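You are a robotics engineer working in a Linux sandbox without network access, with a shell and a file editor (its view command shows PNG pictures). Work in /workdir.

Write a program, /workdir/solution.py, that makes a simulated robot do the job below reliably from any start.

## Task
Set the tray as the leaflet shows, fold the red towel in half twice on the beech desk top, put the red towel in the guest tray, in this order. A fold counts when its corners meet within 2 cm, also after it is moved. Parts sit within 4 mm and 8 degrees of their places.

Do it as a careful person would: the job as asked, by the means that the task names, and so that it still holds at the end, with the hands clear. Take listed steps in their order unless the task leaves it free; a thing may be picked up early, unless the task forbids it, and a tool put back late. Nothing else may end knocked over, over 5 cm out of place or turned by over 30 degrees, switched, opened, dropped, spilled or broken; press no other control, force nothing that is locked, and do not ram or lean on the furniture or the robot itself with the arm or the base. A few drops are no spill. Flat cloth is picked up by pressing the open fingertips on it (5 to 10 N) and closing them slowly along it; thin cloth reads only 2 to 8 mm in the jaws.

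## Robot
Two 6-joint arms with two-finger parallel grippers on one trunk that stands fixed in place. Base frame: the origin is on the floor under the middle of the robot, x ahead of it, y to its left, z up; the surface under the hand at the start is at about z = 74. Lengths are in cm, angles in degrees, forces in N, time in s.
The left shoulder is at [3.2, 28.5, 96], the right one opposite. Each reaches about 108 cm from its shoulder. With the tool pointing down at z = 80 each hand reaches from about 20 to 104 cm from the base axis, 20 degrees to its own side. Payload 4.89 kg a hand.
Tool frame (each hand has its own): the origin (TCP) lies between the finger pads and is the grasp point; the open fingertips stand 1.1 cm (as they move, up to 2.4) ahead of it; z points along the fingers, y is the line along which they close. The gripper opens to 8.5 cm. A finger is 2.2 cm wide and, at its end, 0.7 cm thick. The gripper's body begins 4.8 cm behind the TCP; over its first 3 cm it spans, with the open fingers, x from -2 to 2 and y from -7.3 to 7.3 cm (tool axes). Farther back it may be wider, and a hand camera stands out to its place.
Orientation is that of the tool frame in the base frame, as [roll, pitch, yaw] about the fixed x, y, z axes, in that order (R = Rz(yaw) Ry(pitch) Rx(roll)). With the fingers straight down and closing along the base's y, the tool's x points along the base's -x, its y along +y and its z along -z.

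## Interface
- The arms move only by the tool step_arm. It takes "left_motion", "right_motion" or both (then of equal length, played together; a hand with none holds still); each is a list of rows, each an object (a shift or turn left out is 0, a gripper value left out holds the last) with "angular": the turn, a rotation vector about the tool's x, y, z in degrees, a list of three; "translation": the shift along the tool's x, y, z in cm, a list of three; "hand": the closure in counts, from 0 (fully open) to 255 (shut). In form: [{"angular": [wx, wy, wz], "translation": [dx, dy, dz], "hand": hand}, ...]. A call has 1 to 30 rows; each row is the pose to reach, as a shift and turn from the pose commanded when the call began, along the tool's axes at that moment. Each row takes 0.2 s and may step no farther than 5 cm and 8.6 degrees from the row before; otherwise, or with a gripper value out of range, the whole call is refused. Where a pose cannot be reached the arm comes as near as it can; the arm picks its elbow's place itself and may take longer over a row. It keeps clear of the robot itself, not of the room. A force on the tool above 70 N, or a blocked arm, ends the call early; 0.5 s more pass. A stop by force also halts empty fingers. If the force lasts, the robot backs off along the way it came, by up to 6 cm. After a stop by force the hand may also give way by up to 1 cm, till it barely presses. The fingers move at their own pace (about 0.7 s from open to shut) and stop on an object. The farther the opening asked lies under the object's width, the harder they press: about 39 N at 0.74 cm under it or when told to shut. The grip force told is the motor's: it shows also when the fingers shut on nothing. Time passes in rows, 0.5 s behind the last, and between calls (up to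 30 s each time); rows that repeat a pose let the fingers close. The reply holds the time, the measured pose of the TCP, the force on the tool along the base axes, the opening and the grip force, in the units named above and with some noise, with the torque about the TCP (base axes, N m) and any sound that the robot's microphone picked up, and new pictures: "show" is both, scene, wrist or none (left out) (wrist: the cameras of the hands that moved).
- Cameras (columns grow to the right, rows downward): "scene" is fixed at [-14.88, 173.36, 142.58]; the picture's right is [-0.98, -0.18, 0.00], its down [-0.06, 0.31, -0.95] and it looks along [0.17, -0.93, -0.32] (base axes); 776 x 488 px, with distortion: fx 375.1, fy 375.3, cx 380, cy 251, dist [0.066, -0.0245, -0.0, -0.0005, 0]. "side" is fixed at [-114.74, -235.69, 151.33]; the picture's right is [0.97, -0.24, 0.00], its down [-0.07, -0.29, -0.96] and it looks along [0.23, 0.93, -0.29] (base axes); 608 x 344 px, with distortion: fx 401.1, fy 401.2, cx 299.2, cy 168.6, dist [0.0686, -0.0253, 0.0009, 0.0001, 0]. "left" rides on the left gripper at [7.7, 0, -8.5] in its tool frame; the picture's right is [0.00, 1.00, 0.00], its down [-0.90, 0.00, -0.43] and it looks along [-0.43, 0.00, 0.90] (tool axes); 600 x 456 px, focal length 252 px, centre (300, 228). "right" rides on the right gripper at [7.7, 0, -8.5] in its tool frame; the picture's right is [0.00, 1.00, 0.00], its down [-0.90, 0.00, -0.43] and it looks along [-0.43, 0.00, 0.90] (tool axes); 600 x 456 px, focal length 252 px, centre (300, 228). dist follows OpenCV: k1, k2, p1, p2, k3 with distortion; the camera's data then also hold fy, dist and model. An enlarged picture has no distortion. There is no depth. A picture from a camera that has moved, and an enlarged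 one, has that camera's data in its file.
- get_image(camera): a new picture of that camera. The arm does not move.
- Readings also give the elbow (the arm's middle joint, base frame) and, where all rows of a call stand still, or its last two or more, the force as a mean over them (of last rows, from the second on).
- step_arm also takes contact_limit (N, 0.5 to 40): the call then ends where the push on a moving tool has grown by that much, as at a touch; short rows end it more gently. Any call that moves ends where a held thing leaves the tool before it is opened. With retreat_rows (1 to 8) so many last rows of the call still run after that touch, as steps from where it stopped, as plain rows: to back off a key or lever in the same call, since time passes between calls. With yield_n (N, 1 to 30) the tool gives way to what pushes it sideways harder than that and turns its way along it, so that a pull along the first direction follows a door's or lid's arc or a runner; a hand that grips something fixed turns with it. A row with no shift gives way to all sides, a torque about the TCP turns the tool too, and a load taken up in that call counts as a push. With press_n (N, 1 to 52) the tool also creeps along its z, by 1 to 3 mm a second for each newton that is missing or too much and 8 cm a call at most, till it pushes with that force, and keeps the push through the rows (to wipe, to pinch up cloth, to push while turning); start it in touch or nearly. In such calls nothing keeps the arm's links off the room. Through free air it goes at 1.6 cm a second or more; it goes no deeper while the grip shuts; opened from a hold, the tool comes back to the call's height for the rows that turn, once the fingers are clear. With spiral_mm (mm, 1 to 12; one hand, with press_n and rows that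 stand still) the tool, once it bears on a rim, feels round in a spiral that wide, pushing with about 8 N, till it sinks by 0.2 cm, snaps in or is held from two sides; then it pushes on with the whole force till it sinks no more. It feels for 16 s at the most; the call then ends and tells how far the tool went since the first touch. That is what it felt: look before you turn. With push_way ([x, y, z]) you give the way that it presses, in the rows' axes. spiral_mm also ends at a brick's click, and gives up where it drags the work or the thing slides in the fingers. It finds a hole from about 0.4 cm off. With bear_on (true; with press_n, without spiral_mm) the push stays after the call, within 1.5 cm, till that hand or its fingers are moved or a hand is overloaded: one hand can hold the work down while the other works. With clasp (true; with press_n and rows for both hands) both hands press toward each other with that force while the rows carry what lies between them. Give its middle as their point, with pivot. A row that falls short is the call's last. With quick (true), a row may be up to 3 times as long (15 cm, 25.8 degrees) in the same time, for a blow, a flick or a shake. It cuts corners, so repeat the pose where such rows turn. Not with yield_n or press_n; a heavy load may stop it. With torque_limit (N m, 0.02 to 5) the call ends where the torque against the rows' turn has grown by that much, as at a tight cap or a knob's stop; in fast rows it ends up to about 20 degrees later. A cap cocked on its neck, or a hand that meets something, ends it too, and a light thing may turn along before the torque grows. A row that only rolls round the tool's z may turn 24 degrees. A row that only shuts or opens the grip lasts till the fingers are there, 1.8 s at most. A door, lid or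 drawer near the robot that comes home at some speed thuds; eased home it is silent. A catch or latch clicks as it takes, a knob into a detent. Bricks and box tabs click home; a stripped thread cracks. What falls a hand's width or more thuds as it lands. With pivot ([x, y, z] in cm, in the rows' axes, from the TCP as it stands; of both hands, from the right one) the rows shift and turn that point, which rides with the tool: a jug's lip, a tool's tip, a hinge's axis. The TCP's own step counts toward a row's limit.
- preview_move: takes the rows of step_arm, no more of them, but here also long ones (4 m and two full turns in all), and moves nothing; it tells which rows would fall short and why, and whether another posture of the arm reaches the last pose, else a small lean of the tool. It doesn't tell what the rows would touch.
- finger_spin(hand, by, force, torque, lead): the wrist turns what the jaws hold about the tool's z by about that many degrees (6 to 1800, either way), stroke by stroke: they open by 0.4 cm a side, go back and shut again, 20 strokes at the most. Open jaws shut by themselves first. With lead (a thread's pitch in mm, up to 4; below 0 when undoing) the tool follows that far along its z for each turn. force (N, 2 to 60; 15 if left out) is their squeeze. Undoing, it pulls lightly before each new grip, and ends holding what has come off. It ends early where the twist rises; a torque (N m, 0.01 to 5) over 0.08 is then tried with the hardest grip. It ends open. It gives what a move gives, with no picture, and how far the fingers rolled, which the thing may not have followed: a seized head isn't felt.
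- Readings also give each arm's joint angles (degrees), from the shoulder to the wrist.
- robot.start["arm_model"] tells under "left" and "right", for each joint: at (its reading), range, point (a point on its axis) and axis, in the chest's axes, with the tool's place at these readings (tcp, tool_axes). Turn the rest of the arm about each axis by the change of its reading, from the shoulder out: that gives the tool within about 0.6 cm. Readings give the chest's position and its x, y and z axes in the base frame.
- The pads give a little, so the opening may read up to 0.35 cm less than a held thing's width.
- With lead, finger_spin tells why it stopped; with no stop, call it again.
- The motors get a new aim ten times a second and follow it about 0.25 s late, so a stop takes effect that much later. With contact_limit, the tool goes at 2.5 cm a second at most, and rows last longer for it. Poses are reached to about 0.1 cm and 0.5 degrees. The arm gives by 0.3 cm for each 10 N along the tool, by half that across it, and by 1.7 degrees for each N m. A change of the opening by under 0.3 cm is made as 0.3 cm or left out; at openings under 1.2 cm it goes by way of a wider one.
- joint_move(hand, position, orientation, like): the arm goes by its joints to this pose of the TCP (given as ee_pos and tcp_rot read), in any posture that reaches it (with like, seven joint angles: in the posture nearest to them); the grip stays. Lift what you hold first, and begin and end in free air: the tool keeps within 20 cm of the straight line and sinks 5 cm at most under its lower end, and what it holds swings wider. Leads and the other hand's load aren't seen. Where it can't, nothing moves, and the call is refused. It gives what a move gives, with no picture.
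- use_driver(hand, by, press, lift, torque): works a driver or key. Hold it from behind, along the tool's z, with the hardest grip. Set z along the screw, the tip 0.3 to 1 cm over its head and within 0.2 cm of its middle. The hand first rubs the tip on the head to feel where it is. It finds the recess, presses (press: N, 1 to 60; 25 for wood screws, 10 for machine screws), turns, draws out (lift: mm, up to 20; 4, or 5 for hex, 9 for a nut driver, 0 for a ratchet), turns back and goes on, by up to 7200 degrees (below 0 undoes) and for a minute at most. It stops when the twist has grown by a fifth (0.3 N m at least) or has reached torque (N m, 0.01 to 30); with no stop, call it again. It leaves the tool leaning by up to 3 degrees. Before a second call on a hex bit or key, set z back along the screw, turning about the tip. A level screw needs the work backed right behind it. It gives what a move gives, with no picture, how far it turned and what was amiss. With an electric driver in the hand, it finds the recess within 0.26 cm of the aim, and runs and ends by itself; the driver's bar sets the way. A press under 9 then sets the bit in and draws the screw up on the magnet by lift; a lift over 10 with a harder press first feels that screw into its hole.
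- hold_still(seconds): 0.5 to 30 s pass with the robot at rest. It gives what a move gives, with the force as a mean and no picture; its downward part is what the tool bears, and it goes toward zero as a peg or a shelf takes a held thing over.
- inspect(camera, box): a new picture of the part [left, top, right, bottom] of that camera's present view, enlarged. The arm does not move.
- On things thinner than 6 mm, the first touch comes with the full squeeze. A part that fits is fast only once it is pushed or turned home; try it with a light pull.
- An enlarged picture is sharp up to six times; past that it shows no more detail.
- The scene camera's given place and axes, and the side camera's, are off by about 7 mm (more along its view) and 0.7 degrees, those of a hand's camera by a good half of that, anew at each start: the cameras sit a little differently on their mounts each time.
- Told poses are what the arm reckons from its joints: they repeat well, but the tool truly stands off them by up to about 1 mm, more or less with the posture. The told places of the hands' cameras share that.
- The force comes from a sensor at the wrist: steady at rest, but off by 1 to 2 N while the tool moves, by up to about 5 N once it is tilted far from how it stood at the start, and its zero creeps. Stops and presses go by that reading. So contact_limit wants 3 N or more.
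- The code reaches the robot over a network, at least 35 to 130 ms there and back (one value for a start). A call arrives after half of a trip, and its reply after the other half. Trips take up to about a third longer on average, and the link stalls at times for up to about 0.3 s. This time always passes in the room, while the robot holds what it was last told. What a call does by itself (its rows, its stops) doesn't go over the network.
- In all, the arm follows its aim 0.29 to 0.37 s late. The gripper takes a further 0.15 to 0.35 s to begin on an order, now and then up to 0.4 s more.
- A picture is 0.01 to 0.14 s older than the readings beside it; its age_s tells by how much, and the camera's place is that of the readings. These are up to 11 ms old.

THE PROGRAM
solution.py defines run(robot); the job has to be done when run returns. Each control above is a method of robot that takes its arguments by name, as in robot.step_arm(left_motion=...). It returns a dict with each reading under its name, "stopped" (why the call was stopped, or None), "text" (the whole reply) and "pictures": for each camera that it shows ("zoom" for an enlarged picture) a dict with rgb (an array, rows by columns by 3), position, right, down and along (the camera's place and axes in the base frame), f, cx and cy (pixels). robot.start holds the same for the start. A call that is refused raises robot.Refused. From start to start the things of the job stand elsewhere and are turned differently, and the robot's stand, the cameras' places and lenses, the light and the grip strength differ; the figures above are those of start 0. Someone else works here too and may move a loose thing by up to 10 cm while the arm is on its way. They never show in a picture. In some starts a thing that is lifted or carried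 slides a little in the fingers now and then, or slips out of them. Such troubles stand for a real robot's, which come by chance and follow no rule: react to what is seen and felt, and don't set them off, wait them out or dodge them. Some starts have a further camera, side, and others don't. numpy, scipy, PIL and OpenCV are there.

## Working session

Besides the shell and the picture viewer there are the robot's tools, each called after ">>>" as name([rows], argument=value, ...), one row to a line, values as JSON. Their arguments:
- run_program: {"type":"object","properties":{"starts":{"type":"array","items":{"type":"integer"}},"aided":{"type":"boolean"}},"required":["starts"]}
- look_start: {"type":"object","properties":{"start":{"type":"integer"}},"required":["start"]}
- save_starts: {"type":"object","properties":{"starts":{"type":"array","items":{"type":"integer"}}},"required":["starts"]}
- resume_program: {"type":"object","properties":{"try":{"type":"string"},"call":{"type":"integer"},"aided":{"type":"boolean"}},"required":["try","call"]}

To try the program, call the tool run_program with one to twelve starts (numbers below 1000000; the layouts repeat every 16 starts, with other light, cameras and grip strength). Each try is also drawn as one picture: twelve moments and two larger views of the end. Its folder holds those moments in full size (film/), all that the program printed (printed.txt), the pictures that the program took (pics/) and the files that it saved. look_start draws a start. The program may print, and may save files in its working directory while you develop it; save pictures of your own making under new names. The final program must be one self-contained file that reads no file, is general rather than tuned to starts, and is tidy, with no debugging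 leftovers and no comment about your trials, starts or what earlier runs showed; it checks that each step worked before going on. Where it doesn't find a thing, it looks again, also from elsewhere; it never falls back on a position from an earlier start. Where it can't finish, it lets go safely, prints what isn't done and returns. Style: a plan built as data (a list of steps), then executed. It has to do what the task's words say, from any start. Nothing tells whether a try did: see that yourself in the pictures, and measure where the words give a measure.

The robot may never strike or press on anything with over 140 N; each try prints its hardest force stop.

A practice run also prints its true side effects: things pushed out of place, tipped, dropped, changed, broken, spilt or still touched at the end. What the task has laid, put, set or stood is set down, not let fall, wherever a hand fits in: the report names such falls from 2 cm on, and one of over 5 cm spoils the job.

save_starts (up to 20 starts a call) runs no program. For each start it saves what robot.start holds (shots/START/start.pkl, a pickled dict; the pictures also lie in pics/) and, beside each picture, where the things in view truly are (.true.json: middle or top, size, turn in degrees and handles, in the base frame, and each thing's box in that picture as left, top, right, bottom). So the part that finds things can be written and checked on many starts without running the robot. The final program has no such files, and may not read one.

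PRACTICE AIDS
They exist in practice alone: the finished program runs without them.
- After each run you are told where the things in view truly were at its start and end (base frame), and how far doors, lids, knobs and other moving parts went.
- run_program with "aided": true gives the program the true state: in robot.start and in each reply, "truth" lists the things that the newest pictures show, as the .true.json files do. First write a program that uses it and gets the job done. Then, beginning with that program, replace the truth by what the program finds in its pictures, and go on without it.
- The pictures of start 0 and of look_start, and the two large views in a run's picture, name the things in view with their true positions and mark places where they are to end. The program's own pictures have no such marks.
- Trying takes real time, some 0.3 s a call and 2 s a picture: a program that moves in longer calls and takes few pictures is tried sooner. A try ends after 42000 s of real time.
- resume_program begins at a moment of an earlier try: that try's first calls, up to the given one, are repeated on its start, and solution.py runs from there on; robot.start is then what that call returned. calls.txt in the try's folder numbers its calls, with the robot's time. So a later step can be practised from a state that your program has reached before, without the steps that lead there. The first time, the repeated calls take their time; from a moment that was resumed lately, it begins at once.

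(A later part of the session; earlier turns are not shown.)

```bash
cd /workdir && cat src/a_head.py src/b_motion.py src/f_cloth.py src/d_bench.py
```

```text
"""Set the guest tea tray, fold the red towel twice and lay it in the tray.

Lengths are in cm and angles in degrees, in the robot's base frame.  A hand's pose is the
6-vector (x, y, z, yaw, lean x, lean y): at yaw 0 the hand camera looks along +x and the jaws
close along y; the lean is the way the fingers point off the vertical, its length the angle.
"""
import itertools
from dataclasses import dataclass, replace
from functools import cached_property, partial
from typing import Callable, Optional

import cv2
import numpy as np
from scipy import ndimage, optimize
from scipy.spatial.transform import Rotation

HANDS = ("left", "right")
SIDE = {"left": 1.0, "right": -1.0}
UP = np.array([0.0, 0.0, 1.0])
TOOL_DOWN = np.diag([-1.0, 1.0, -1.0])
DESK_GUESS = 74.0
OPEN = 8.5
FINGER_WIDTH = 2.2


class Trouble(Exception):
    """A step did not work out."""


# ---------------------------------------------------------------- geometry

def unit(vector):
    return np.asarray(vector, float) / max(np.linalg.norm(vector), 1e-9)


def heading(angle):
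    return np.array([np.cos(np.radians(angle)), np.sin(np.radians(angle))])


def bearing(vector):
    return float(np.degrees(np.arctan2(vector[1], vector[0])))


def wrap(angle, period=360.0):
    return (angle + period / 2) % period - period / 2


def across(vector):
    return np.array([-vector[1], vector[0]])


def gap(a, b):
    return float(np.linalg.norm(np.asarray(a)[:2] - np.asarray(b)[:2]))


def turned(xy, about, angle):
    offset = xy - about
    return about + offset[0] * heading(angle) + offset[1] * heading(angle + 90.0)


def pose_at(xy, z, yaw=0.0, lean=(0.0, 0.0)):
    return np.array([xy[0], xy[1], z, yaw, lean[0], lean[1]], float)


def shifted(pose, xy=(0.0, 0.0), z=0.0):
    return pose + np.array([xy[0], xy[1], z, 0.0, 0.0, 0.0])


def swing(lean):
    return Rotation.from_rotvec([lean[1], -lean[0], 0.0], degrees=True).as_matrix()


def axes_of(pose):
    return swing(pose[4:]) @ Rotation.from_euler("z", pose[3], degrees=True).as_matrix() @ TOOL_DOWN


def pose_of(point, axes, near_yaw):
    lean = unit(axes[:2, 2]) * np.degrees(np.arccos(np.clip(-axes[2, 2], -1.0, 1.0)))
    yaw = bearing((swing(lean).T @ axes @ TOOL_DOWN)[:, 0])
    return pose_at(point, point[2], near_yaw + wrap(yaw - near_yaw), lean)


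def tip_length(opening):
    """How far the fingertips stand ahead of the TCP at this opening."""
    return float(np.interp(opening, [0.0, 2.0, 4.5, 5.8, 7.0, 8.5], [2.45, 2.42, 2.2, 1.98, 1.68, 1.1]))


def tip_pose(xy, z, opening, yaw=0.0, lean=(0.0, 0.0)):
    """The pose that puts the point between the fingertips at this place."""
    pose = pose_at(xy, z, yaw, lean)
    pose[:3] -= tip_length(opening) * axes_of(pose)[:, 2]
    return pose


# ---------------------------------------------------------------- the arms

class Arms:
    """Moves the hands along paths of poses and keeps the newest readings."""

    STILL = {"translation": [0.0, 0.0, 0.0], "angular": [0.0, 0.0, 0.0]}
    GIVE = 0.055  # how far the told pose lies under the measured one for each newton of push

    def __init__(self, robot):
        self.robot = robot
        self.reply = robot.start
        self.halt = None
        self.aim = dict.fromkeys(HANDS, np.zeros(6))
        self.aim = {hand: self.measured(hand) for hand in HANDS}
        self.links = {hand: self._links(hand) for hand in HANDS}

    def _links(self, hand):
        model = self.robot.start["arm_model"][hand]
        point, axis = np.array(model["point"]), np.array(model["axis"])
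        tcp, along = np.array(model["tcp"]), np.array(model["tool_axes"])[2]
        hinge = unit(axis[1])
        wrist = (tcp - point[5]) @ along
        centre = tcp - wrist * along

        def span(a, b):
            return np.linalg.norm(np.cross(a - b, hinge))

        return {"shoulder": point[0] + self.robot.start["chest position"], "wrist": wrist,
                "aside": (centre - point[0]) @ hinge, "offset": span(centre, point[4]),
                "length": span(point[3], point[1]) + span(point[4], point[3])}

    def spare_reach(self, hand, pose):
        """How much longer the arm could stretch at this pose."""
        link, along = self.links[hand], axes_of(pose)[:, 2]
        centre = pose[:3] - link["wrist"] * along - link["shoulder"]
        turn = bearing(centre) - np.degrees(np.arcsin(link["aside"] / np.linalg.norm(centre[:2])))
        hinge = np.append(across(heading(turn)), 0.0)
        elbow_end = centre - link["offset"] * unit(np.cross(along, hinge))
        return link["length"] - np.linalg.norm(np.cross(elbow_end, hinge))

    def reaching(self, hand, xy, z, yaw, opening=0.0, lean=(0.0, 0.0)):
        """The pose with the fingertips' lowest edge at this place, leaning outward no more than the reach asks for.

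        Where it can, it leans so that both fingertips stay level.
        """
        outward = unit(np.asarray(xy)[:2] - self.links[hand]["shoulder"][:2])
        if opening and abs(outward @ heading(yaw)) > 0.6:
            outward = heading(yaw) * np.sign(outward @ heading(yaw))
        for angle in np.arange(0.0, 50.0, 2.0):
            pose = tip_pose(xy, z, opening, yaw, np.asarray(lean) + angle * outward)
            if self.spare_reach(hand, pose) > 2.0:
                break
        return shifted(pose, z=FINGER_WIDTH / 2 * abs(axes_of(pose)[2, 0]))

    def measured(self, hand):
        axes = Rotation.from_euler("xyz", self.reply[hand + "_tcp_rot"], degrees=True).as_matrix()
        return pose_of(self.reply[hand + "_ee_pos"], axes, self.aim[hand][3])

    def pose(self, hand):
        """The pose that the hand was last told to hold."""
        return self.aim[hand].copy()

    def force(self, hand):
        return np.array(self.reply[hand + "_force"], float)

    def opening(self, hand):
        return float(self.reply[hand + "_opening"])

    def holds_part(self, hand):
        """Whether the jaws press on something thicker than cloth."""
        return self.reply[hand + "_grasp_force"] > 6.0 and self.opening(hand) > 1.6

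    def _step(self, rows, **options):
        self.reply = self.robot.step_arm(**{hand + "_motion": r for hand, r in rows.items()}, **options)
        errors = {hand: self.measured(hand) - self.aim[hand] for hand in rows}
        short = "press_n" not in options and any(np.linalg.norm(error[:3]) > 1.0 for error in errors.values())
        self.halt = self.reply["stopped"] or ("it fell short" if short else None)
        for hand, error in errors.items():
            self.aim[hand] = self.aim[hand] + (1.0 if self.halt or "press_n" in options else 0.25) * error
            if "press_n" in options:
                self.aim[hand][2] -= self.GIVE * max(self.force(hand)[2], 0.0)
        return bool(self.halt)

    @staticmethod
    def _counts(opening):
        return int(np.clip(round(255 * (1 - opening / OPEN)), 0, 255))

    def move(self, paths, step=4.5, opening=None, **options):
        """Play equally long lists of poses together.  Returns True if the move was stopped."""
        paths = {hand: np.vstack([self.pose(hand), path]) for hand, path in paths.items()}
        legs = np.array([np.diff(path, axis=0) for path in paths.values()])
        shift = np.linalg.norm(legs[..., :3], axis=2) / step
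        turn = np.hypot(legs[..., 3], np.linalg.norm(legs[..., 4:], axis=2)) / 7.5
        clock = np.append(0.0, np.cumsum(np.maximum(shift, turn).max(axis=0) + 1e-6))
        ticks = np.linspace(0.0, clock[-1], int(np.ceil(clock[-1])) + 1)[1:]
        if "contact_limit" not in options:
            ticks = np.append(ticks[:-1], clock[-1] - np.array([0.25 * ticks[0], 0.0]))
        for part in np.array_split(ticks, int(np.ceil(len(ticks) / 30))):
            rows = {}
            for hand, path in paths.items():
                poses = np.array([np.interp(part, clock, column) for column in path.T]).T
                rows[hand] = [self._row(self.aim[hand], pose, opening) for pose in poses]
                self.aim[hand] = poses[-1]
            if self._step(rows, **options):
                return True
        return False

    def _row(self, start, pose, opening):
        axes = axes_of(start)
        turn = Rotation.from_matrix(axes.T @ axes_of(pose)).as_rotvec(degrees=True)
        row = {"translation": (axes.T @ (pose - start)[:3]).tolist(), "angular": turn.tolist()}
        return row if opening is None else dict(row, hand=self._counts(opening))

    def grip(self, hands, *openings, **options):
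        """Take the jaws through these openings with the hands at rest."""
        rows = [dict(self.STILL, hand=self._counts(opening)) for opening in openings]
        return self._step({hand: rows for hand in hands}, **options)

    def grip_moving(self, ends, start, end, **options):
        """Change the opening slowly while the hands go to these poses."""
        rows, shares = {}, np.linspace(0.0, 1.0, int(abs(start - end) / 0.45) + 2)[1:]
        for hand, last in ends.items():
            first, self.aim[hand] = self.aim[hand], last
            rows[hand] = [self._row(first, first + share * (last - first), start + share * (end - start)) for share in shares]
        return self._step(rows, **options)

    def rest(self, hands, rows=2, **options):
        return self._step({hand: [self.STILL] * rows for hand in hands}, **options)


# ---------------------------------------------------------------- seeing the towel

TOWEL_LONG, TOWEL_SHORT = 39.3, 27.5
CHECK = 4.42  # from one stripe of the towel to the next
AHEAD, LEFT = np.array([1.0, 0.0]), np.array([0.0, 1.0])
CORNERS = np.array([[-1.0, 1.0], [-1.0, -1.0], [1.0, -1.0], [1.0, 1.0]])  # the near ones first


def disc(radius):
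    ticks = np.arange(-round(radius / CELL), round(radius / CELL) + 1) * CELL
    return np.hypot(*np.meshgrid(ticks, ticks)) <= radius + 0.05


def within(xy, radius):
    return np.linalg.norm(GRID - xy[:2], axis=-1) < radius


@dataclass
class Corner:
    """A point of the silhouette that juts out, the way into the cloth from it, and its angle."""

    tip: np.ndarray
    inward: np.ndarray
    angle: float


@dataclass
class Box:
    """The rectangle that the silhouette fills best."""

    centre: np.ndarray
    axes: np.ndarray  # the directions of its sides: away from the robot, and to the left
    size: np.ndarray

    @property
    def skew(self):
        return bearing(self.axes[0])

    def corner(self, signs, inset=0.0):
        return self.centre + (np.asarray(signs) * (self.size / 2 - inset)) @ self.axes


class Cloth:
    """The towel's silhouette and check pattern on the work area, as one view shows them."""

    def __init__(self, bench, view, height=0.3, region=True):
        grid = plane(WORK_X, WORK_Y, bench.desk + height)
        pixels, rings = view.project(grid), bench.rings()
        crockery = (GRID[..., 0] > rings[0] - 4.5) & (GRID[..., 1] < rings[1] + 11.0)
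        self.view, self.seen = view, view.sees(grid) & region
        red = ndimage.binary_opening(self.seen & ~crockery & (sample(view.colour("towel"), pixels) > 0.5), disc(0.4))
        bright = sample(view.tone[..., 0], pixels)
        pale = (sample(view.colour("pale"), pixels) > 0.5) & (bright > np.sum(bright[red]) / max(red.sum(), 1) - 0.5)
        cloth = red | pale & self.seen & ndimage.binary_dilation(red, disc(1.0)) & (GRID[..., 0] > bench.front)
        patches, _ = ndimage.label(ndimage.binary_fill_holes(ndimage.binary_closing(cloth, disc(0.75))))
        self.mask = patches == 1 + np.argmax(np.bincount(patches.ravel(), minlength=2)[1:])
        self.points = GRID[self.mask]
        self.share = len(self.points) * CELL ** 2 / (TOWEL_LONG * TOWEL_SHORT)
        self.pattern = sample(view.chroma()[..., 0], pixels)

    def is_whole(self):
        return self.share > 0.08 and self.seen[ndimage.binary_dilation(self.mask, iterations=2)].all()

    def corner_at(self, tip, radius=5.0):
        near = self.mask & within(tip, radius)
        return Corner(tip, unit(GRID[near].mean(axis=0) - tip), 360.0 * near.sum() / disc(radius).sum())

    def corners(self, radius=3.5):
        kernel = disc(radius).astype(np.float32)
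        cover = cv2.filter2D(self.mask.astype(np.float32), -1, kernel / kernel.sum())
        cover[~self.mask] = 1.0
        tips = (cover == ndimage.minimum_filter(cover, size=int(6.0 / CELL))) & (cover < 0.42)
        return [self.corner_at(tip) for tip in GRID[tips]]

    def weave(self, xy, radius):
        """The direction of the uppermost stripes around a point, up to a quarter turn, and how evenly they run (0 to 1)."""
        slope = ndimage.sobel(self.pattern, 0) + 1j * ndimage.sobel(self.pattern, 1)
        slope = slope[ndimage.binary_erosion(self.mask, iterations=2) & within(xy, radius)]
        power = np.abs(slope) ** 2 + 1e-6
        mean = np.sum(slope ** 4 / power) / (power.sum() + 1e-6)
        return np.angle(mean, deg=True) / 4, abs(mean)

    def span(self, along, aside, low, high):
        """Where the cloth begins and ends along a direction, over a band of places across it."""
        position, offset = self.points @ along, self.points @ aside
        lines = [position[np.abs(offset - middle) < 0.3] for middle in np.arange(low, high, 0.25)]
        ends = [(line.min(), line.max()) for line in lines if len(line)]
        if not ends:
            raise Trouble("the towel is out of shape")
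        return np.median(ends, axis=0)

    @cached_property
    def box(self):
        angle, _ = self.weave(self.points.mean(axis=0), 25.0)
        axes = np.array([heading(angle), heading(angle + 90.0)])
        spans = np.array([self.span(along, aside, *np.percentile(self.points @ aside, (10, 90)))
                          for along, aside in (axes, axes[::-1])])
        return Box(spans.mean(axis=1) @ axes, axes, spans[:, 1] - spans[:, 0])

    def beside(self, axis, side, low=1.0, high=4.0):
        """Where the cloth begins and ends along one axis of its box, in a band inside one of the box's edges."""
        along, aside = self.box.axes[axis], side * self.box.axes[1 - axis]
        edge = self.box.centre @ aside + self.box.size[1 - axis] / 2
        return self.span(along, aside, edge - high, edge - low)

    def near_corners(self):
        """The left and the right end of the edge that is nearest to the robot."""
        tips = [self.points[np.argmax(self.points @ (-1.0, SIDE[hand]))] for hand in HANDS]
        away, corners = -across(unit(tips[0] - tips[1])), []
        for hand, tip in zip(HANDS, tips):
            outward = SIDE[hand] * across(away)
            near = self.span(away, outward, tip @ outward - 3.0, tip @ outward - 0.5)[0]
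            corners.append(near * away + self.span(outward, away, near + 0.5, near + 3.0)[1] * outward)
        return corners

    def turned_corners(self, slack, which=CORNERS):
        """The corners of the spread towel that are turned in: where each ought to lie, and the way into the cloth from there."""
        corners = []
        for signs in which:
            edges = np.array([self.beside(axis, signs[1 - axis], 3.5, 7.0)[int(signs[axis] > 0)] for axis in (0, 1)])
            tip, outward = edges @ self.box.axes, unit(signs @ self.box.axes)
            note('      corner', signs, '%.2f' % (tip @ outward - np.max(self.points @ outward)))
            if tip @ outward - np.max(self.points @ outward) > slack:
                corners.append(Corner(tip, -outward, 90.0))
        return corners

    def stripe_near(self, position, along, region):
        """Where the stripe nearest to this position along a direction runs, judged from a region of the cloth."""
        region = region & ndimage.binary_erosion(self.mask & self.seen, iterations=2)
        if region.sum() * CELL ** 2 < 10.0:
            raise Trouble("the towel's stripes are not to be seen")
        phase = 2 * np.pi * (GRID[region] @ along - position) / CHECK
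        waves = np.column_stack([wave(order * phase) for order in (1, 2, 0) for wave in (np.cos, np.sin)])
        return position + CHECK * bearing(-np.linalg.lstsq(waves, self.pattern[region], rcond=None)[0]) / 360.0

    def stripes_along(self, start, end):
        """How plainly unbroken stripes run beside this line, as they do beside an edge that lies uppermost."""
        along = unit(end - start)
        inward = across(along) * np.sign((self.points.mean(axis=0) - start) @ across(along))
        way, depth = (GRID - start) @ along, (GRID - start) @ inward
        band = ndimage.binary_erosion(self.mask, iterations=2) & (way > 2.0) & (way < gap(start, end) - 9.0) & (np.abs(depth - 3.5) < 3.5)
        if band.sum() * CELL ** 2 < 60.0:
            return 0.0
        values = (self.pattern[band] - self.pattern[band].mean()) / self.pattern[band].std()
        return max(abs(np.mean(values * np.exp(2j * np.pi * (depth + slope * way)[band] / period)))
                   for period in np.arange(3.6, 4.9, 0.2) for slope in np.linspace(-0.08, 0.08, 9))

    def neatness(self, corner):
        return self.weave(corner.tip + 3.5 * corner.inward, 3.5)[1]

    def free_edge(self):
        """The left and the right corner of a long edge that lies uppermost across the desk, or None."""
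        choices = []
        for first, second in itertools.permutations(self.corners(), 2):
            length = gap(first.tip, second.tip)
            if 32.0 < length < 42.0 and abs(first.tip[1] - second.tip[1]) > 0.6 * length and self.neatness(first) > 0.38:
                stripes = self.stripes_along(first.tip, second.tip)
                score = stripes + 0.5 * (self.neatness(first) + self.neatness(second)) - 0.015 * abs(length - TOWEL_LONG)
                score += 0.15 * (self.share > 0.75 and first.tip[0] > self.box.centre[0])
                if stripes > 0.27:
                    choices.append((score - 0.004 * max(second.angle - 100.0, 0.0), first, second))
        if choices:
            return sorted(max(choices, key=lambda choice: choice[0])[1:], key=lambda corner: -corner.tip[1])


# ---------------------------------------------------------------- the work place

class Bench:
    """The robot at the desk, with all that it has found out about the place."""

    def __init__(self, robot):
        self.robot = robot
        self.arms = Arms(robot)
        self.cameras = {hand: Camera() for hand in HANDS}
        self.desk = DESK_GUESS
        self.places = {}
        self.seated = []
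        self.wood = None
        self.front = None
        self.cloth = None
        self.folded = False
        self.pinched = None  # where the corner lies by which the towel was last drawn out
        self.stripe = 0.0  # how far beyond the towel's middle a stripe runs
        self.offset = 0.0  # how much farther from the robot the halved towel's lower layer lies than its upper one
        self.turns = 0  # how often the spread towel has been turned over
        self.farther = 0.0  # how much farther the towel is to jut out, after the jaws have missed a layer

    def shown(self, hand):
        """The picture that came with the last move."""
        return View(self.arms.reply["pictures"][hand], self.cameras[hand], self.arms.opening(hand))

    def look(self, hand):
        picture = self.robot.get_image(camera=hand)["pictures"][hand]
        return View(picture, self.cameras[hand], self.arms.opening(hand))

    def go(self, hand, *poses, **options):
        if self.arms.move({hand: list(poses)}, **options):
            raise Trouble(f"the {hand} hand was stopped: {self.arms.halt}")

    def go_both(self, paths, **options):
        if self.arms.move(paths, **options):
            raise Trouble(f"the hands were stopped: {self.arms.halt}")

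    def raised(self, hand, height):
        pose = self.arms.pose(hand)
        pose[2] = max(pose[2], self.desk + height)
        return self.within_reach(hand, pose)

    def within_reach(self, hand, pose, spare=1.5):
        """The pose, drawn in toward the shoulder as far as the arm needs."""
        inward = unit(self.arms.links[hand]["shoulder"][:2] - pose[:2])
        while self.arms.spare_reach(hand, pose) < spare:
            pose = shifted(pose, 0.5 * inward)
        return pose

    def view_from(self, hand, xy, height, yaw=0.0):
        pose = self.within_reach(hand, pose_at(xy, self.desk + height, yaw))
        self.go(hand, self.raised(hand, min(height, 16.0)), pose, opening=OPEN, show="wrist")
        return self.shown(hand)

    def overview(self):
        """Both hands look down on the whole desk."""
        paths = {hand: [self.raised(hand, 16.0), pose_at((77.0, 23.0 * SIDE[hand]), self.desk + 42.0)] for hand in HANDS}
        self.go_both(paths, opening=OPEN, show="wrist")
        views = [self.shown(hand) for hand in HANDS]
        for view in views:
            view.learn_tint(self.desk)
        self.wood = bare_wood(views, self.desk)
        return views

    def parked(self, hand):
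        return pose_at((62.0, 42.0 * SIDE[hand]), self.desk + 28.0)

    def rings(self):
        """The point between the tray's two rings."""
        return np.mean([self.places[ring][:2] for ring in RINGS], axis=0)

    def bare_spot(self, near, but=None):
        """A place near this one with bare desk top all round it, and no part (but one) between it and the front edge."""
        room = np.minimum(ndimage.distance_transform_edt(np.pad(self.wood, 1))[1:-1, 1:-1] * CELL, 8.0)
        for shape, place in self.places.items():
            if shape is not but:
                room = np.minimum(room, np.linalg.norm(np.minimum(GRID - place[:2], (0.0, np.inf)), axis=-1) - 3.0)
        room -= 0.15 * np.linalg.norm(GRID - near, axis=-1)
        return GRID[np.unravel_index(np.argmax(room), room.shape)]


def bare_wood(views, desk):
    """The cells of the work area where some view shows bare desk top."""
    grid = plane(WORK_X, WORK_Y, desk)
    wood = np.zeros(grid.shape[:2], bool)
    for view in views:
        wood |= view.sees(grid) & (sample(view.colour("wood"), view.project(grid)) > 0.5)
    return ndimage.binary_opening(wood, iterations=3)


def front_edge(views, desk):
    """The x at which the desk top begins."""
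    wood = bare_wood(views, desk)[:, np.abs(WORK_Y) < 20.0]
    return float(np.median(WORK_X[np.argmax(wood, axis=0)])) + 2 * CELL


def find_things(views, desk):
    found = {}
    for shapes, foot in (((CUP, LID), desk), ((STRAINER, POT), desk), (RINGS, desk + TRAY_FLOOR)):
        found.update(spot_all(shapes, views, foot, taken=[place for place, _ in found.values()]))
    return {shape: place for shape, (place, score) in found.items() if score > 0.3}


def feel_desk(bench):
    """Touch a bare spot of the desk with the open fingertips."""
    arms, xy = bench.arms, bench.bare_spot((70.0, -12.0))
    bench.go("right", *(tip_pose(xy, bench.desk + height, OPEN) for height in (10.0, 2.0)))
    if arms.move({"right": [tip_pose(xy, bench.desk - 2.0, OPEN)]}, step=0.25, contact_limit=4.0):
        arms.rest(["right"])
        give = 0.03 * max(arms.reply["right_force"][2], 0.0)
        bench.desk = arms.measured("right")[2] - tip_length(OPEN) + 0.3 * give
    bench.go("right", bench.raised("right", 14.0))


def survey(bench):
    """Find the parts and the rings from several sides, and calibrate the hand cameras on them."""
    views = bench.overview()
    for xy in ((70.0, -38.0), (80.0, -8.0), (62.0, -20.0), None):
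        bench.places = find_things(views, bench.desk)
        missing = [shape.name for shape in PARTS + RINGS if shape not in bench.places]
        if not missing:
            break
        if xy is None:
            raise Trouble("not found: " + ", ".join(missing))
        views.append(bench.view_from("right", xy, 34.0))
    feel_desk(bench)
    parts, rings = (np.mean([bench.places[shape][:2] for shape in group], axis=0) for group in (PARTS, RINGS))
    views += [bench.view_from("right", parts, height, yaw) for height, yaw in ((19.0, 70.0), (21.0, -70.0))]
    ring_view = bench.view_from("right", rings + (-4.0, 2.0), 16.0, -10.0)
    bench.go("right", bench.parked("right"))
    views += [bench.view_from("left", parts + (-3.0, 7.0), height, yaw) for height, yaw in ((19.0, -90.0), (21.0, 40.0))]
    bench.go("left", bench.parked("left"))
    bench.places.update(find_things(views, bench.desk))
    for ring, (place, score) in spot_all(RINGS, [ring_view], bench.desk + TRAY_FLOOR).items():
        if score > 0.3:
            bench.places[ring] = place
    calibrate(views + [ring_view], bench.places)
    bench.front = front_edge(views[:2], bench.desk)
```

```bash
cd /workdir && cat dev/t45.py && cat dev/debug.py && cat dev/common.py && cat dev/story.py && for s in 101 107; do echo == $s; python dev/story.py "fold it in half$" 055_start$s | cut -c1-260 | head -90; done
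```

```text
"""P1 runs: layer offsets (A = top after fold 1) after each stage"""
import re,ast,glob,sys,numpy as np
for f in sorted(sum((glob.glob('/workdir/runs/%s*/log.txt'%a) for a in sys.argv[1:]),[])):
    L=open(f).read().split('\n'); last=None; step=''; idx=None; out=f.split('/')[-2]; S={}
    for l in L:
        m=re.search(r'TRUTH (\[\[.*\]\])',l)
        if m:
            last=np.array(ast.literal_eval(m.group(1))); S.setdefault(step,[]).append(last)
        if l.startswith('STEP'):
            step=l[5:].strip()
            if step=='fold it in half':
                c=last.mean(0); idx={('A' if last[j,1]<c[1] else 'B')+('f' if last[j,0]>c[0] else 'n'):j for j in range(4)}; S={'flat':last}
    if not idx or len(idx)<4: print(out,'-'); continue
    p=lambda v:'(%+.1f,%+.1f,%+.1f)'%tuple(v)
    out+=' o%d z0 '%idx['An']+' '.join('%.1f'%(S['flat'][idx[k],2]-74.1) for k in ('An','Bn','Bf','Af'))
    if 'fold it in half' in S:
        C=S['fold it in half'][0]; out+=' | f1 A-B n'+p(C[idx['An']]-C[idx['Bn']])+' f'+p(C[idx['Af']]-C[idx['Bf']])
    for k,name in (('fold it in half again','f2'),('lay it in the tray','end')):
        if k in S:
            C=S[k][-1]; d=np.linalg.norm(C[:,None]-C[None],axis=-1)
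            if d.max()<9: out+='\n      %s %.1f '%(name,d.max())+' '.join(q+p(C[idx[q]]-C.mean(0)) for q in ('An','Bn','Bf','Af'))
    print(out)
import time, pickle, os
def truth(r):
    t=r.get('truth') or []
    if isinstance(t,dict): t=t.get('things',t)
    return {(x['name']+('_top' if 'top' in x else '')):x for x in t}
class Spy:
    """Logs every call to log.txt and keeps every reply that has pictures."""
    def __init__(s,robot):
        s.robot=robot; s.start=robot.start; s.Refused=robot.Refused; s.n=0; s.t0=time.time(); s.f=open('log.txt','a'); s.truth=truth(robot.start)
        Spy.me=s
    def note(s,*a):
        print(*a,file=s.f,flush=True)
    def __getattr__(s,name):
        def call(**k):
            r=getattr(s.robot,name)(**k); s.n+=1
            line='#%d %.0fs %s'%(s.n,time.time()-s.t0,name)
            if 't' in r: line+=' t=%.1f'%r['t']
            for h in HANDS:
                if h+'_motion' in k and h+'_ee_pos' in r:
                    line+=' | %s%d %s %s F%s o%.2f g%.0f'%(h[0],len(k[h+'_motion']),r[h+'_ee_pos'],r[h+'_tcp_rot'],r[h+'_force'],r[h+'_opening'],r[h+'_grasp_force'])
            line+=' '+' '.join('%s=%s'%(a,b) for a,b in k.items() if 'motion' not in a)
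            if r.get('stopped'): line+=' STOP '+r['stopped'][:70]
            extra=[l for l in r['text'].split('\n') if not l.startswith(('t:','left_','right_','chest','left joints','right joints','stopped')) and ' times; ' not in l and l.strip()]
            if extra: line+=' TEXT '+' / '.join(extra)[:300]
            s.note(line)
            if r.get('pictures'):
                pickle.dump(r,open('reply_%03d.pkl'%s.n,'wb'))
                T=truth(r); s.truth.update(T)
                t=T.get('red towel')
                if t and (t['own_corners']!=getattr(s,'was',None)):
                    s.was=t['own_corners']; s.note('      towel',t['own_corners'],t['lies_open'],t['top_z'])
            return r
        return call
def note(*a): Spy.me.note(*a)
def dump(bench):
    pickle.dump(dict(desk=bench.desk,places={s.name:p for s,p in bench.places.items()},cams={h:(c.mount,c.tint) for h,c in bench.cameras.items()},wood=bench.wood,front=bench.front),open('state.pkl','wb'))
def resume(robot,d):
    bench=Bench.__new__(Bench); st=pickle.load(open(d+'/state.pkl','rb'))
    if 'arm_model' not in robot.start:
        s0=pickle.load(open('/workdir/shots/0/start.pkl','rb')); robot.start=dict(s0,**robot.start)
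    bench.__init__(robot); bench.desk=st['desk']; bench.wood=st['wood']
    bench.front=st.get('front',57.3)
    for h,(m,t) in st['cams'].items(): bench.cameras[h].mount=m; bench.cameras[h].tint=t
    bench.places={s:st['places'][s.name] for s in PARTS+RINGS}; bench.seated=list(PARTS); dump(bench)
    return bench
def corners(): return np.array(Spy.me.truth['red towel']['own_corners'])
def snapshot(bench,hand,cloth):
    if cloth.share<0.02: return
    v=cloth.view; px=v.project(np.column_stack([cloth.points,np.full(len(cloth.points),bench.desk)])); lo,hi=px.min(0)-20,px.max(0)+20
    c=(lo+hi)/2; h=max((hi-lo)[0]/2,(hi-lo)[1]/2*600/456); h=np.array([h,h*456/600]); c=np.clip(c,h,v.size-h)
    try: bench.robot.inspect(camera=hand,box=[int(x) for x in (*(c-h),*(c+h))])
    except Exception as e: note('zoom',e)
    if 'red towel' in Spy.me.truth:
        C=corners(); d=np.linalg.norm(C[:,None]-C[None],axis=-1); note('   TRUTH',str(C.tolist()).replace(' ',''),'sides %.1f %.1f / %.1f %.1f diag %.1f %.1f all %.2f'%(d[0,1],d[2,3],d[0,3],d[1,2],d[0,2],d[1,3],d.max()))
"""story.py FROM RUN_start...: notes with compact corner truth (pair gaps)"""
import sys,re,ast,numpy as np
for r in sys.argv[2:]:
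    L=open('/workdir/runs/%s/log.txt'%r).read().split('\n'); on=False; out=['== '+r]; last=None; half=False; n=0
    for l in L:
        m=re.match(r'#(\d+)',l)
        if m: n=int(m.group(1))
        if l.startswith('STEP'):
            on=on or re.match('STEP '+sys.argv[1],l)
        if not on: continue
        m=re.search(r'^ +towel (\[\[.*\]\])',l)
        if m:
            C=np.array(ast.literal_eval(m.group(1))); d=np.linalg.norm(C[:,None]-C[None],axis=-1)
            if d.max()<8:
                o=C-C.mean(0); s='#%d ALL %.1f '%(n,d.max())+' '.join('(%.1f,%.1f,%.1f)'%tuple(x) for x in o)+' @%.1f,%.1f,%.1f'%tuple(C.mean(0))
            elif d[0,3]<6 and d[1,2]<6: s='#%d 0-3 (%.1f,%.1f,%.1f)@%.1f,%.1f 1-2 (%.1f,%.1f,%.1f)@%.1f,%.1f'%(n,*(C[0]-C[3]),*C[0,:2],*(C[1]-C[2]),*C[1,:2])
            else: continue
            out.append('\n  '+s)
        elif l.startswith('STEP'): out.append('\n'+l)
        elif 'STOP' in l and 'contact_limit' not in l: out.append('| #%d '%n+l[l.index('STOP'):][:80])
        elif 'inspect' in l and 'scene' not in l: out.append('| z%d'%n)
        elif not l.startswith('#') and 'TRUTH' not in l and 'touch' not in l and l.strip(): out.append('| '+re.sub(r'\s+',' ',l.strip()).replace('np.float64','').replace('array',''))
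    print(' '.join(out))
== 101
== 055_start101 
STEP fold it in half | pinched [0.24, 0.24] | mismatch [[0.77, -0.55], [0.32, -0.47]] | z213 | #217 STOP stopped in row 3 (right hand): the held thing left the tool; the comma | z220 | flat? share 0.99 [26.9 39.4] | open? share 0.99 [60.5 24.5] [ 60.8 -14.3] l
  #226 0-3 (1.1,1.0,-0.2)@88.0,6.6 1-2 (1.4,0.2,-0.4)@61.0,4.8 | stretched to 24.7 
  #228 0-3 (0.7,2.4,0.1)@86.8,-9.4 1-2 (1.5,0.3,-0.1)@60.2,-12.1 
  #229 0-3 (1.5,0.6,0.4)@83.6,-2.4 1-2 (1.6,-0.2,-0.5)@56.2,-3.0 
  #232 0-3 (1.5,0.5,0.4)@83.6,-2.5 1-2 (1.6,-0.2,-0.5)@56.2,-3.0 | z233 | folded? share 0.498 [69. 6.6] [27.5 19.4] -1.5 [27. 28. 19. 19.4] even 0.61 
STEP fold it in half again | overhang [2.17 2.41] 
  #236 0-3 (1.5,0.5,0.4)@83.6,-2.5 1-2 (1.3,-0.1,-1.1)@56.2,-3.0 
  #237 0-3 (1.5,0.5,0.4)@83.6,-2.5 1-2 (1.6,0.0,-1.0)@56.7,-3.0 
  #239 0-3 (1.5,0.5,0.4)@83.6,-2.5 1-2 (1.6,-0.2,-0.6)@56.5,-3.0 | clamped [0.27, 0.24] 
  #240 0-3 (1.6,0.6,0.4)@81.3,-2.6 1-2 (1.1,-0.2,-1.3)@62.4,-3.2 
  #241 0-3 (1.6,0.6,0.4)@81.3,-2.6 1-2 (1.1,-0.2,-1.4)@62.4,-3.2 
  #242 0-3 (0.5,1.0,-1.7)@54.4,-5.4 1-2 (0.2,-0.2,-1.7)@52.2,-6.8 
  #243 0-3 (0.1,0.9,-1.6)@54.7,-5.5 1-2 (0.2,-0.2,-1.7)@52.2,-6.8 
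  #244 0-3 (-1.2,1.1,-0.6)@53.8,-4.9 1-2 (-0.1,-0.1,-1.8)@79.2,-6.8 
  #245 0-3 (-1.2,1.1,-0.7)@53.8,-4.9 1-2 (-0.1,-0.1,-1.7)@79.2,-6.8 
  #246 0-3 (-1.2,1.0,-0.8)@53.8,-4.9 1-2 (0.2,-0.2,-1.8)@68.2,-6.8 | tails [([0.61, 0.85]), ([-1.22, 0.27])] 
  #248 0-3 (-0.4,0.6,-1.6)@50.6,-5.4 1-2 (0.2,-0.2,-1.7)@52.2,-6.8 
  #249 0-3 (-0.3,0.5,-1.6)@50.6,-5.4 1-2 (0.2,-0.2,-1.7)@52.2,-6.8 
  #250 0-3 (-1.5,0.9,0.4)@54.8,-5.1 1-2 (-0.1,-0.1,-1.8)@80.5,-6.7 
  #252 0-3 (-1.5,0.9,0.4)@54.7,-5.1 1-2 (0.2,-0.2,-1.8)@68.2,-6.8 
  #253 0-3 (-1.5,0.9,0.4)@54.7,-5.1 1-2 (0.2,-0.2,-1.7)@68.2,-6.8 | tails [([1.82, 0.98]), ([0.09, 0.4 ])] 
  #254 ALL 4.2 (-1.9,1.2,-0.8) (1.7,-0.6,0.3) (0.4,-0.5,1.7) (-0.1,-0.0,-1.1) @55.2,-5.8,75.1 
  #256 ALL 4.6 (-2.1,1.0,-1.1) (1.3,-0.6,0.5) (1.0,-0.3,2.1) (-0.3,-0.1,-1.4) @55.4,-5.7,75.3 
  #257 ALL 3.3 (-1.5,1.0,-0.8) (1.2,-0.5,0.2) (0.2,-0.5,1.0) (0.2,0.0,-0.3) @55.0,-6.1,74.0 | z259 | folded? share 0.256 [61.4 3.5] [13.8 19.4] 0.6 [14. 15. 19.7 19.5] even 0.62 
STEP lay it in the tray | tray [ 74. -40.25] guess [ 74. -40.3] score 0.80 
  #262 ALL 3.4 (-1.7,1.0,0.1) (1.3,-0.5,-0.4) (0.3,-0.5,0.5) (0.2,0.0,-0.3) @55.0,-6.1,74.8 
  #263 ALL 3.4 (-1.7,1.0,0.2) (1.3,-0.5,-0.4) (0.3,-0.5,0.5) (0.1,0.1,-0.2) @55.1,-6.1,74.9 
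  #265 ALL 3.3 (-1.7,1.0,0.2) (1.2,-0.6,-0.2) (0.2,-0.4,0.3) (0.2,0.1,-0.3) @55.1,-6.0,75.3 | clamped [0.44] 
  #266 ALL 3.4 (-1.1,1.6,0.5) (0.8,-1.1,-0.5) (0.2,-0.3,0.3) (-0.1,-0.1,-0.2) @67.7,-13.1,100.9 
  #267 ALL 3.5 (0.9,1.7,0.2) (-0.7,-1.3,-0.3) (-0.1,-0.3,0.4) (-0.2,-0.0,-0.2) @82.4,-48.3,101.5 
  #269 ALL 3.3 (0.8,1.7,0.1) (-0.6,-1.3,-0.1) (-0.1,-0.2,0.5) (-0.1,-0.1,-0.3) @65.3,-35.9,78.1 
  #271 ALL 3.4 (1.0,1.7,0.4) (-0.8,-1.0,-0.5) (-0.2,-0.4,0.5) (0.2,-0.1,-0.3) @65.3,-36.2,78.1 
  #272 ALL 3.5 (0.9,1.8,0.2) (-0.5,-1.4,-0.2) (-0.3,-0.4,0.5) (-0.0,0.1,-0.5) @64.2,-35.2,75.1 | z274 | tray [ 74.25 -40.5 ] guess [ 74. -40.2] score 0.87 | stowed? [10.75 9.25] | folded? share 0.278 [ 73.8 -41.4] [20. 14.8] -0.8 [20.2 20.3 13.1 16.4] even 0.5
== 107
== 055_start107 
STEP fold it in half | pinched [0.24, 0.24] | mismatch [[-0.27, -0.33], [-0.39, 0.44]] | z173 | #177 STOP stopped in row 3 (right hand): the held thing left the tool; the comma | z180 | flat? share 1.00 [27.2 39.4] | open? share 1.00 [60.2 25.5] [ 61.1 -13.9] 
  #186 0-3 (1.5,-3.5,-0.1)@88.4,4.6 1-2 (1.8,0.2,0.4)@62.3,6.5 | stretched to 24.5 
  #188 0-3 (1.8,-3.6,-0.1)@86.0,-12.5 1-2 (1.9,-0.7,0.5)@60.8,-10.2 
  #189 0-3 (2.5,-2.1,0.2)@82.4,-3.2 1-2 (2.1,-0.3,0.6)@56.2,-2.0 
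  #192 0-3 (2.5,-2.1,0.2)@82.4,-3.2 1-2 (2.1,-0.2,0.5)@56.2,-1.9 | z193 | folded? share 0.504 [68.5 6.9] [27. 19.8] -0.0 [27. 26.9 19.5 19.7] even 0.67 
STEP fold it in half again | overhang [2.83 2.89] 
  #196 0-3 (2.5,-2.1,0.2)@82.4,-3.2 1-2 (2.0,-0.2,-0.6)@55.9,-1.9 
  #197 0-3 (2.5,-2.1,0.2)@82.4,-3.2 1-2 (2.3,-0.1,-0.7)@56.5,-1.9 
  #199 0-3 (2.4,-2.1,0.3)@82.3,-3.1 1-2 (2.3,0.0,-0.7)@56.5,-1.8 | clamped [0.8, 0.36] 
  #200 0-3 (2.4,-2.1,0.4)@79.3,-2.6 1-2 (1.6,-0.1,-1.8)@62.7,-1.9 
  #201 0-3 (2.4,-2.1,0.4)@79.3,-2.6 1-2 (1.6,-0.1,-1.9)@62.7,-1.9 
  #202 0-3 (3.2,-1.5,-2.6)@54.0,-6.2 1-2 (0.4,-0.2,-2.4)@52.4,-5.9 
  #203 0-3 (3.4,-1.6,-2.5)@54.9,-6.2 1-2 (0.4,-0.2,-2.4)@52.4,-5.9 
  #204 0-3 (-1.9,-1.5,-2.1)@55.2,-6.7 1-2 (0.0,-0.1,-2.4)@79.4,-5.9 
  #205 0-3 (-1.9,-1.5,-2.2)@55.2,-6.7 1-2 (0.0,-0.1,-2.5)@79.4,-5.9 
  #206 0-3 (-1.9,-1.5,-2.2)@55.2,-6.7 1-2 (0.4,-0.1,-2.4)@68.3,-5.9 | tails [([0.65, 0.04]), ([0.84, 0.21])] 
  #208 0-3 (3.1,-1.6,-2.6)@52.7,-6.2 1-2 (0.4,-0.2,-2.4)@52.3,-5.9 
  #209 0-3 (3.0,-1.5,-2.6)@52.9,-6.1 1-2 (0.4,-0.2,-2.4)@52.3,-5.9 
  #210 0-3 (-1.7,-1.5,-2.5)@54.5,-6.7 1-2 (0.0,-0.2,-2.4)@78.6,-5.9 
  #212 0-3 (-1.6,-1.5,-2.4)@54.5,-6.7 1-2 (0.4,-0.1,-2.4)@68.3,-5.9 
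  #213 0-3 (-1.6,-1.5,-2.4)@54.5,-6.7 1-2 (0.4,-0.1,-2.5)@68.3,-5.9 | tails [([-0.2 , 0.04]), ([-0.05, 0.21])] 
  #214 ALL 4.6 (-1.1,-0.9,-2.2) (1.4,0.1,0.4) (-0.4,0.3,2.2) (0.1,0.6,-0.3) @55.5,-5.8,75.1 
  #216 ALL 5.0 (-1.1,-0.9,-2.3) (1.6,0.2,0.3) (-0.2,0.7,2.3) (-0.2,0.0,-0.2) @55.4,-5.8,75.4 
  #217 ALL 2.8 (-0.5,-0.8,-1.3) (1.6,0.4,0.2) (-1.2,0.4,0.4) (0.2,0.0,0.8) @54.9,-5.9,74.2 | z219 | folded? share 0.255 [61.3 3.1] [13.7 19.9] 3.1 [13. 13.8 20. 19.5] even 0.65 
STEP lay it in the tray | tray [ 74.25 -35. ] guess [ 74.1 -35.3] score 0.78 
  #222 ALL 2.9 (-0.8,-0.8,0.0) (1.6,0.3,-0.5) (-1.2,0.4,0.1) (0.3,-0.1,0.3) @54.9,-5.8,75.1 
  #223 ALL 2.9 (-0.8,-0.7,-0.0) (1.6,0.3,-0.5) (-1.2,0.4,0.3) (0.2,-0.1,0.3) @55.0,-5.8,75.2 
  #225 ALL 3.1 (-0.7,-0.6,0.2) (1.9,0.3,-0.5) (-1.1,0.5,0.4) (-0.0,-0.3,-0.0) @54.9,-5.8,75.1 | clamped [0.44] 
  #226 ALL 3.1 (-0.5,-0.1,1.0) (1.0,-0.8,-1.5) (-0.5,1.1,0.3) (-0.0,-0.1,0.2) @67.0,-10.1,100.2 
  #227 ALL 3.1 (-0.1,0.7,0.8) (-0.5,-1.5,-1.2) (0.7,0.9,0.1) (-0.2,-0.1,0.2) @83.4,-42.5,100.7 
  #228 ALL 3.1 (-0.1,0.7,0.9) (-0.5,-1.5,-1.3) (0.7,0.9,0.1) (-0.2,-0.1,0.2) @83.4,-42.5,100.7 
  #229 ALL 3.1 (-0.3,0.9,0.6) (-0.1,-1.7,-1.0) (0.7,1.0,0.2) (-0.3,-0.0,0.1) @66.4,-30.2,77.5 
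  #230 ALL 3.1 (-0.3,0.9,0.6) (-0.1,-1.7,-1.0) (0.7,1.0,0.2) (-0.3,-0.0,0.2) @66.4,-30.2,77.4 
  #231 ALL 3.3 (-0.2,0.8,0.6) (-0.4,-1.7,-1.1) (0.7,1.1,0.2) (-0.1,-0.1,0.2) @66.7,-30.4,77.6 
  #232 ALL 3.5 (-0.6,1.1,-0.2) (0.1,-2.3,-0.1) (0.7,1.1,0.0) (-0.2,-0.1,0.2) @65.7,-29.5,75.2 | z234 | tray [ 74.25 -35.5 ] guess [ 74.2 -35. ] score 0.84 | stowed? [10.5 8.75] | folded? share 0.268 [ 74.5 -36.5] [20.5 13.9] -3.5 [20.2 20.5 13. 15.3] even 0.61
```

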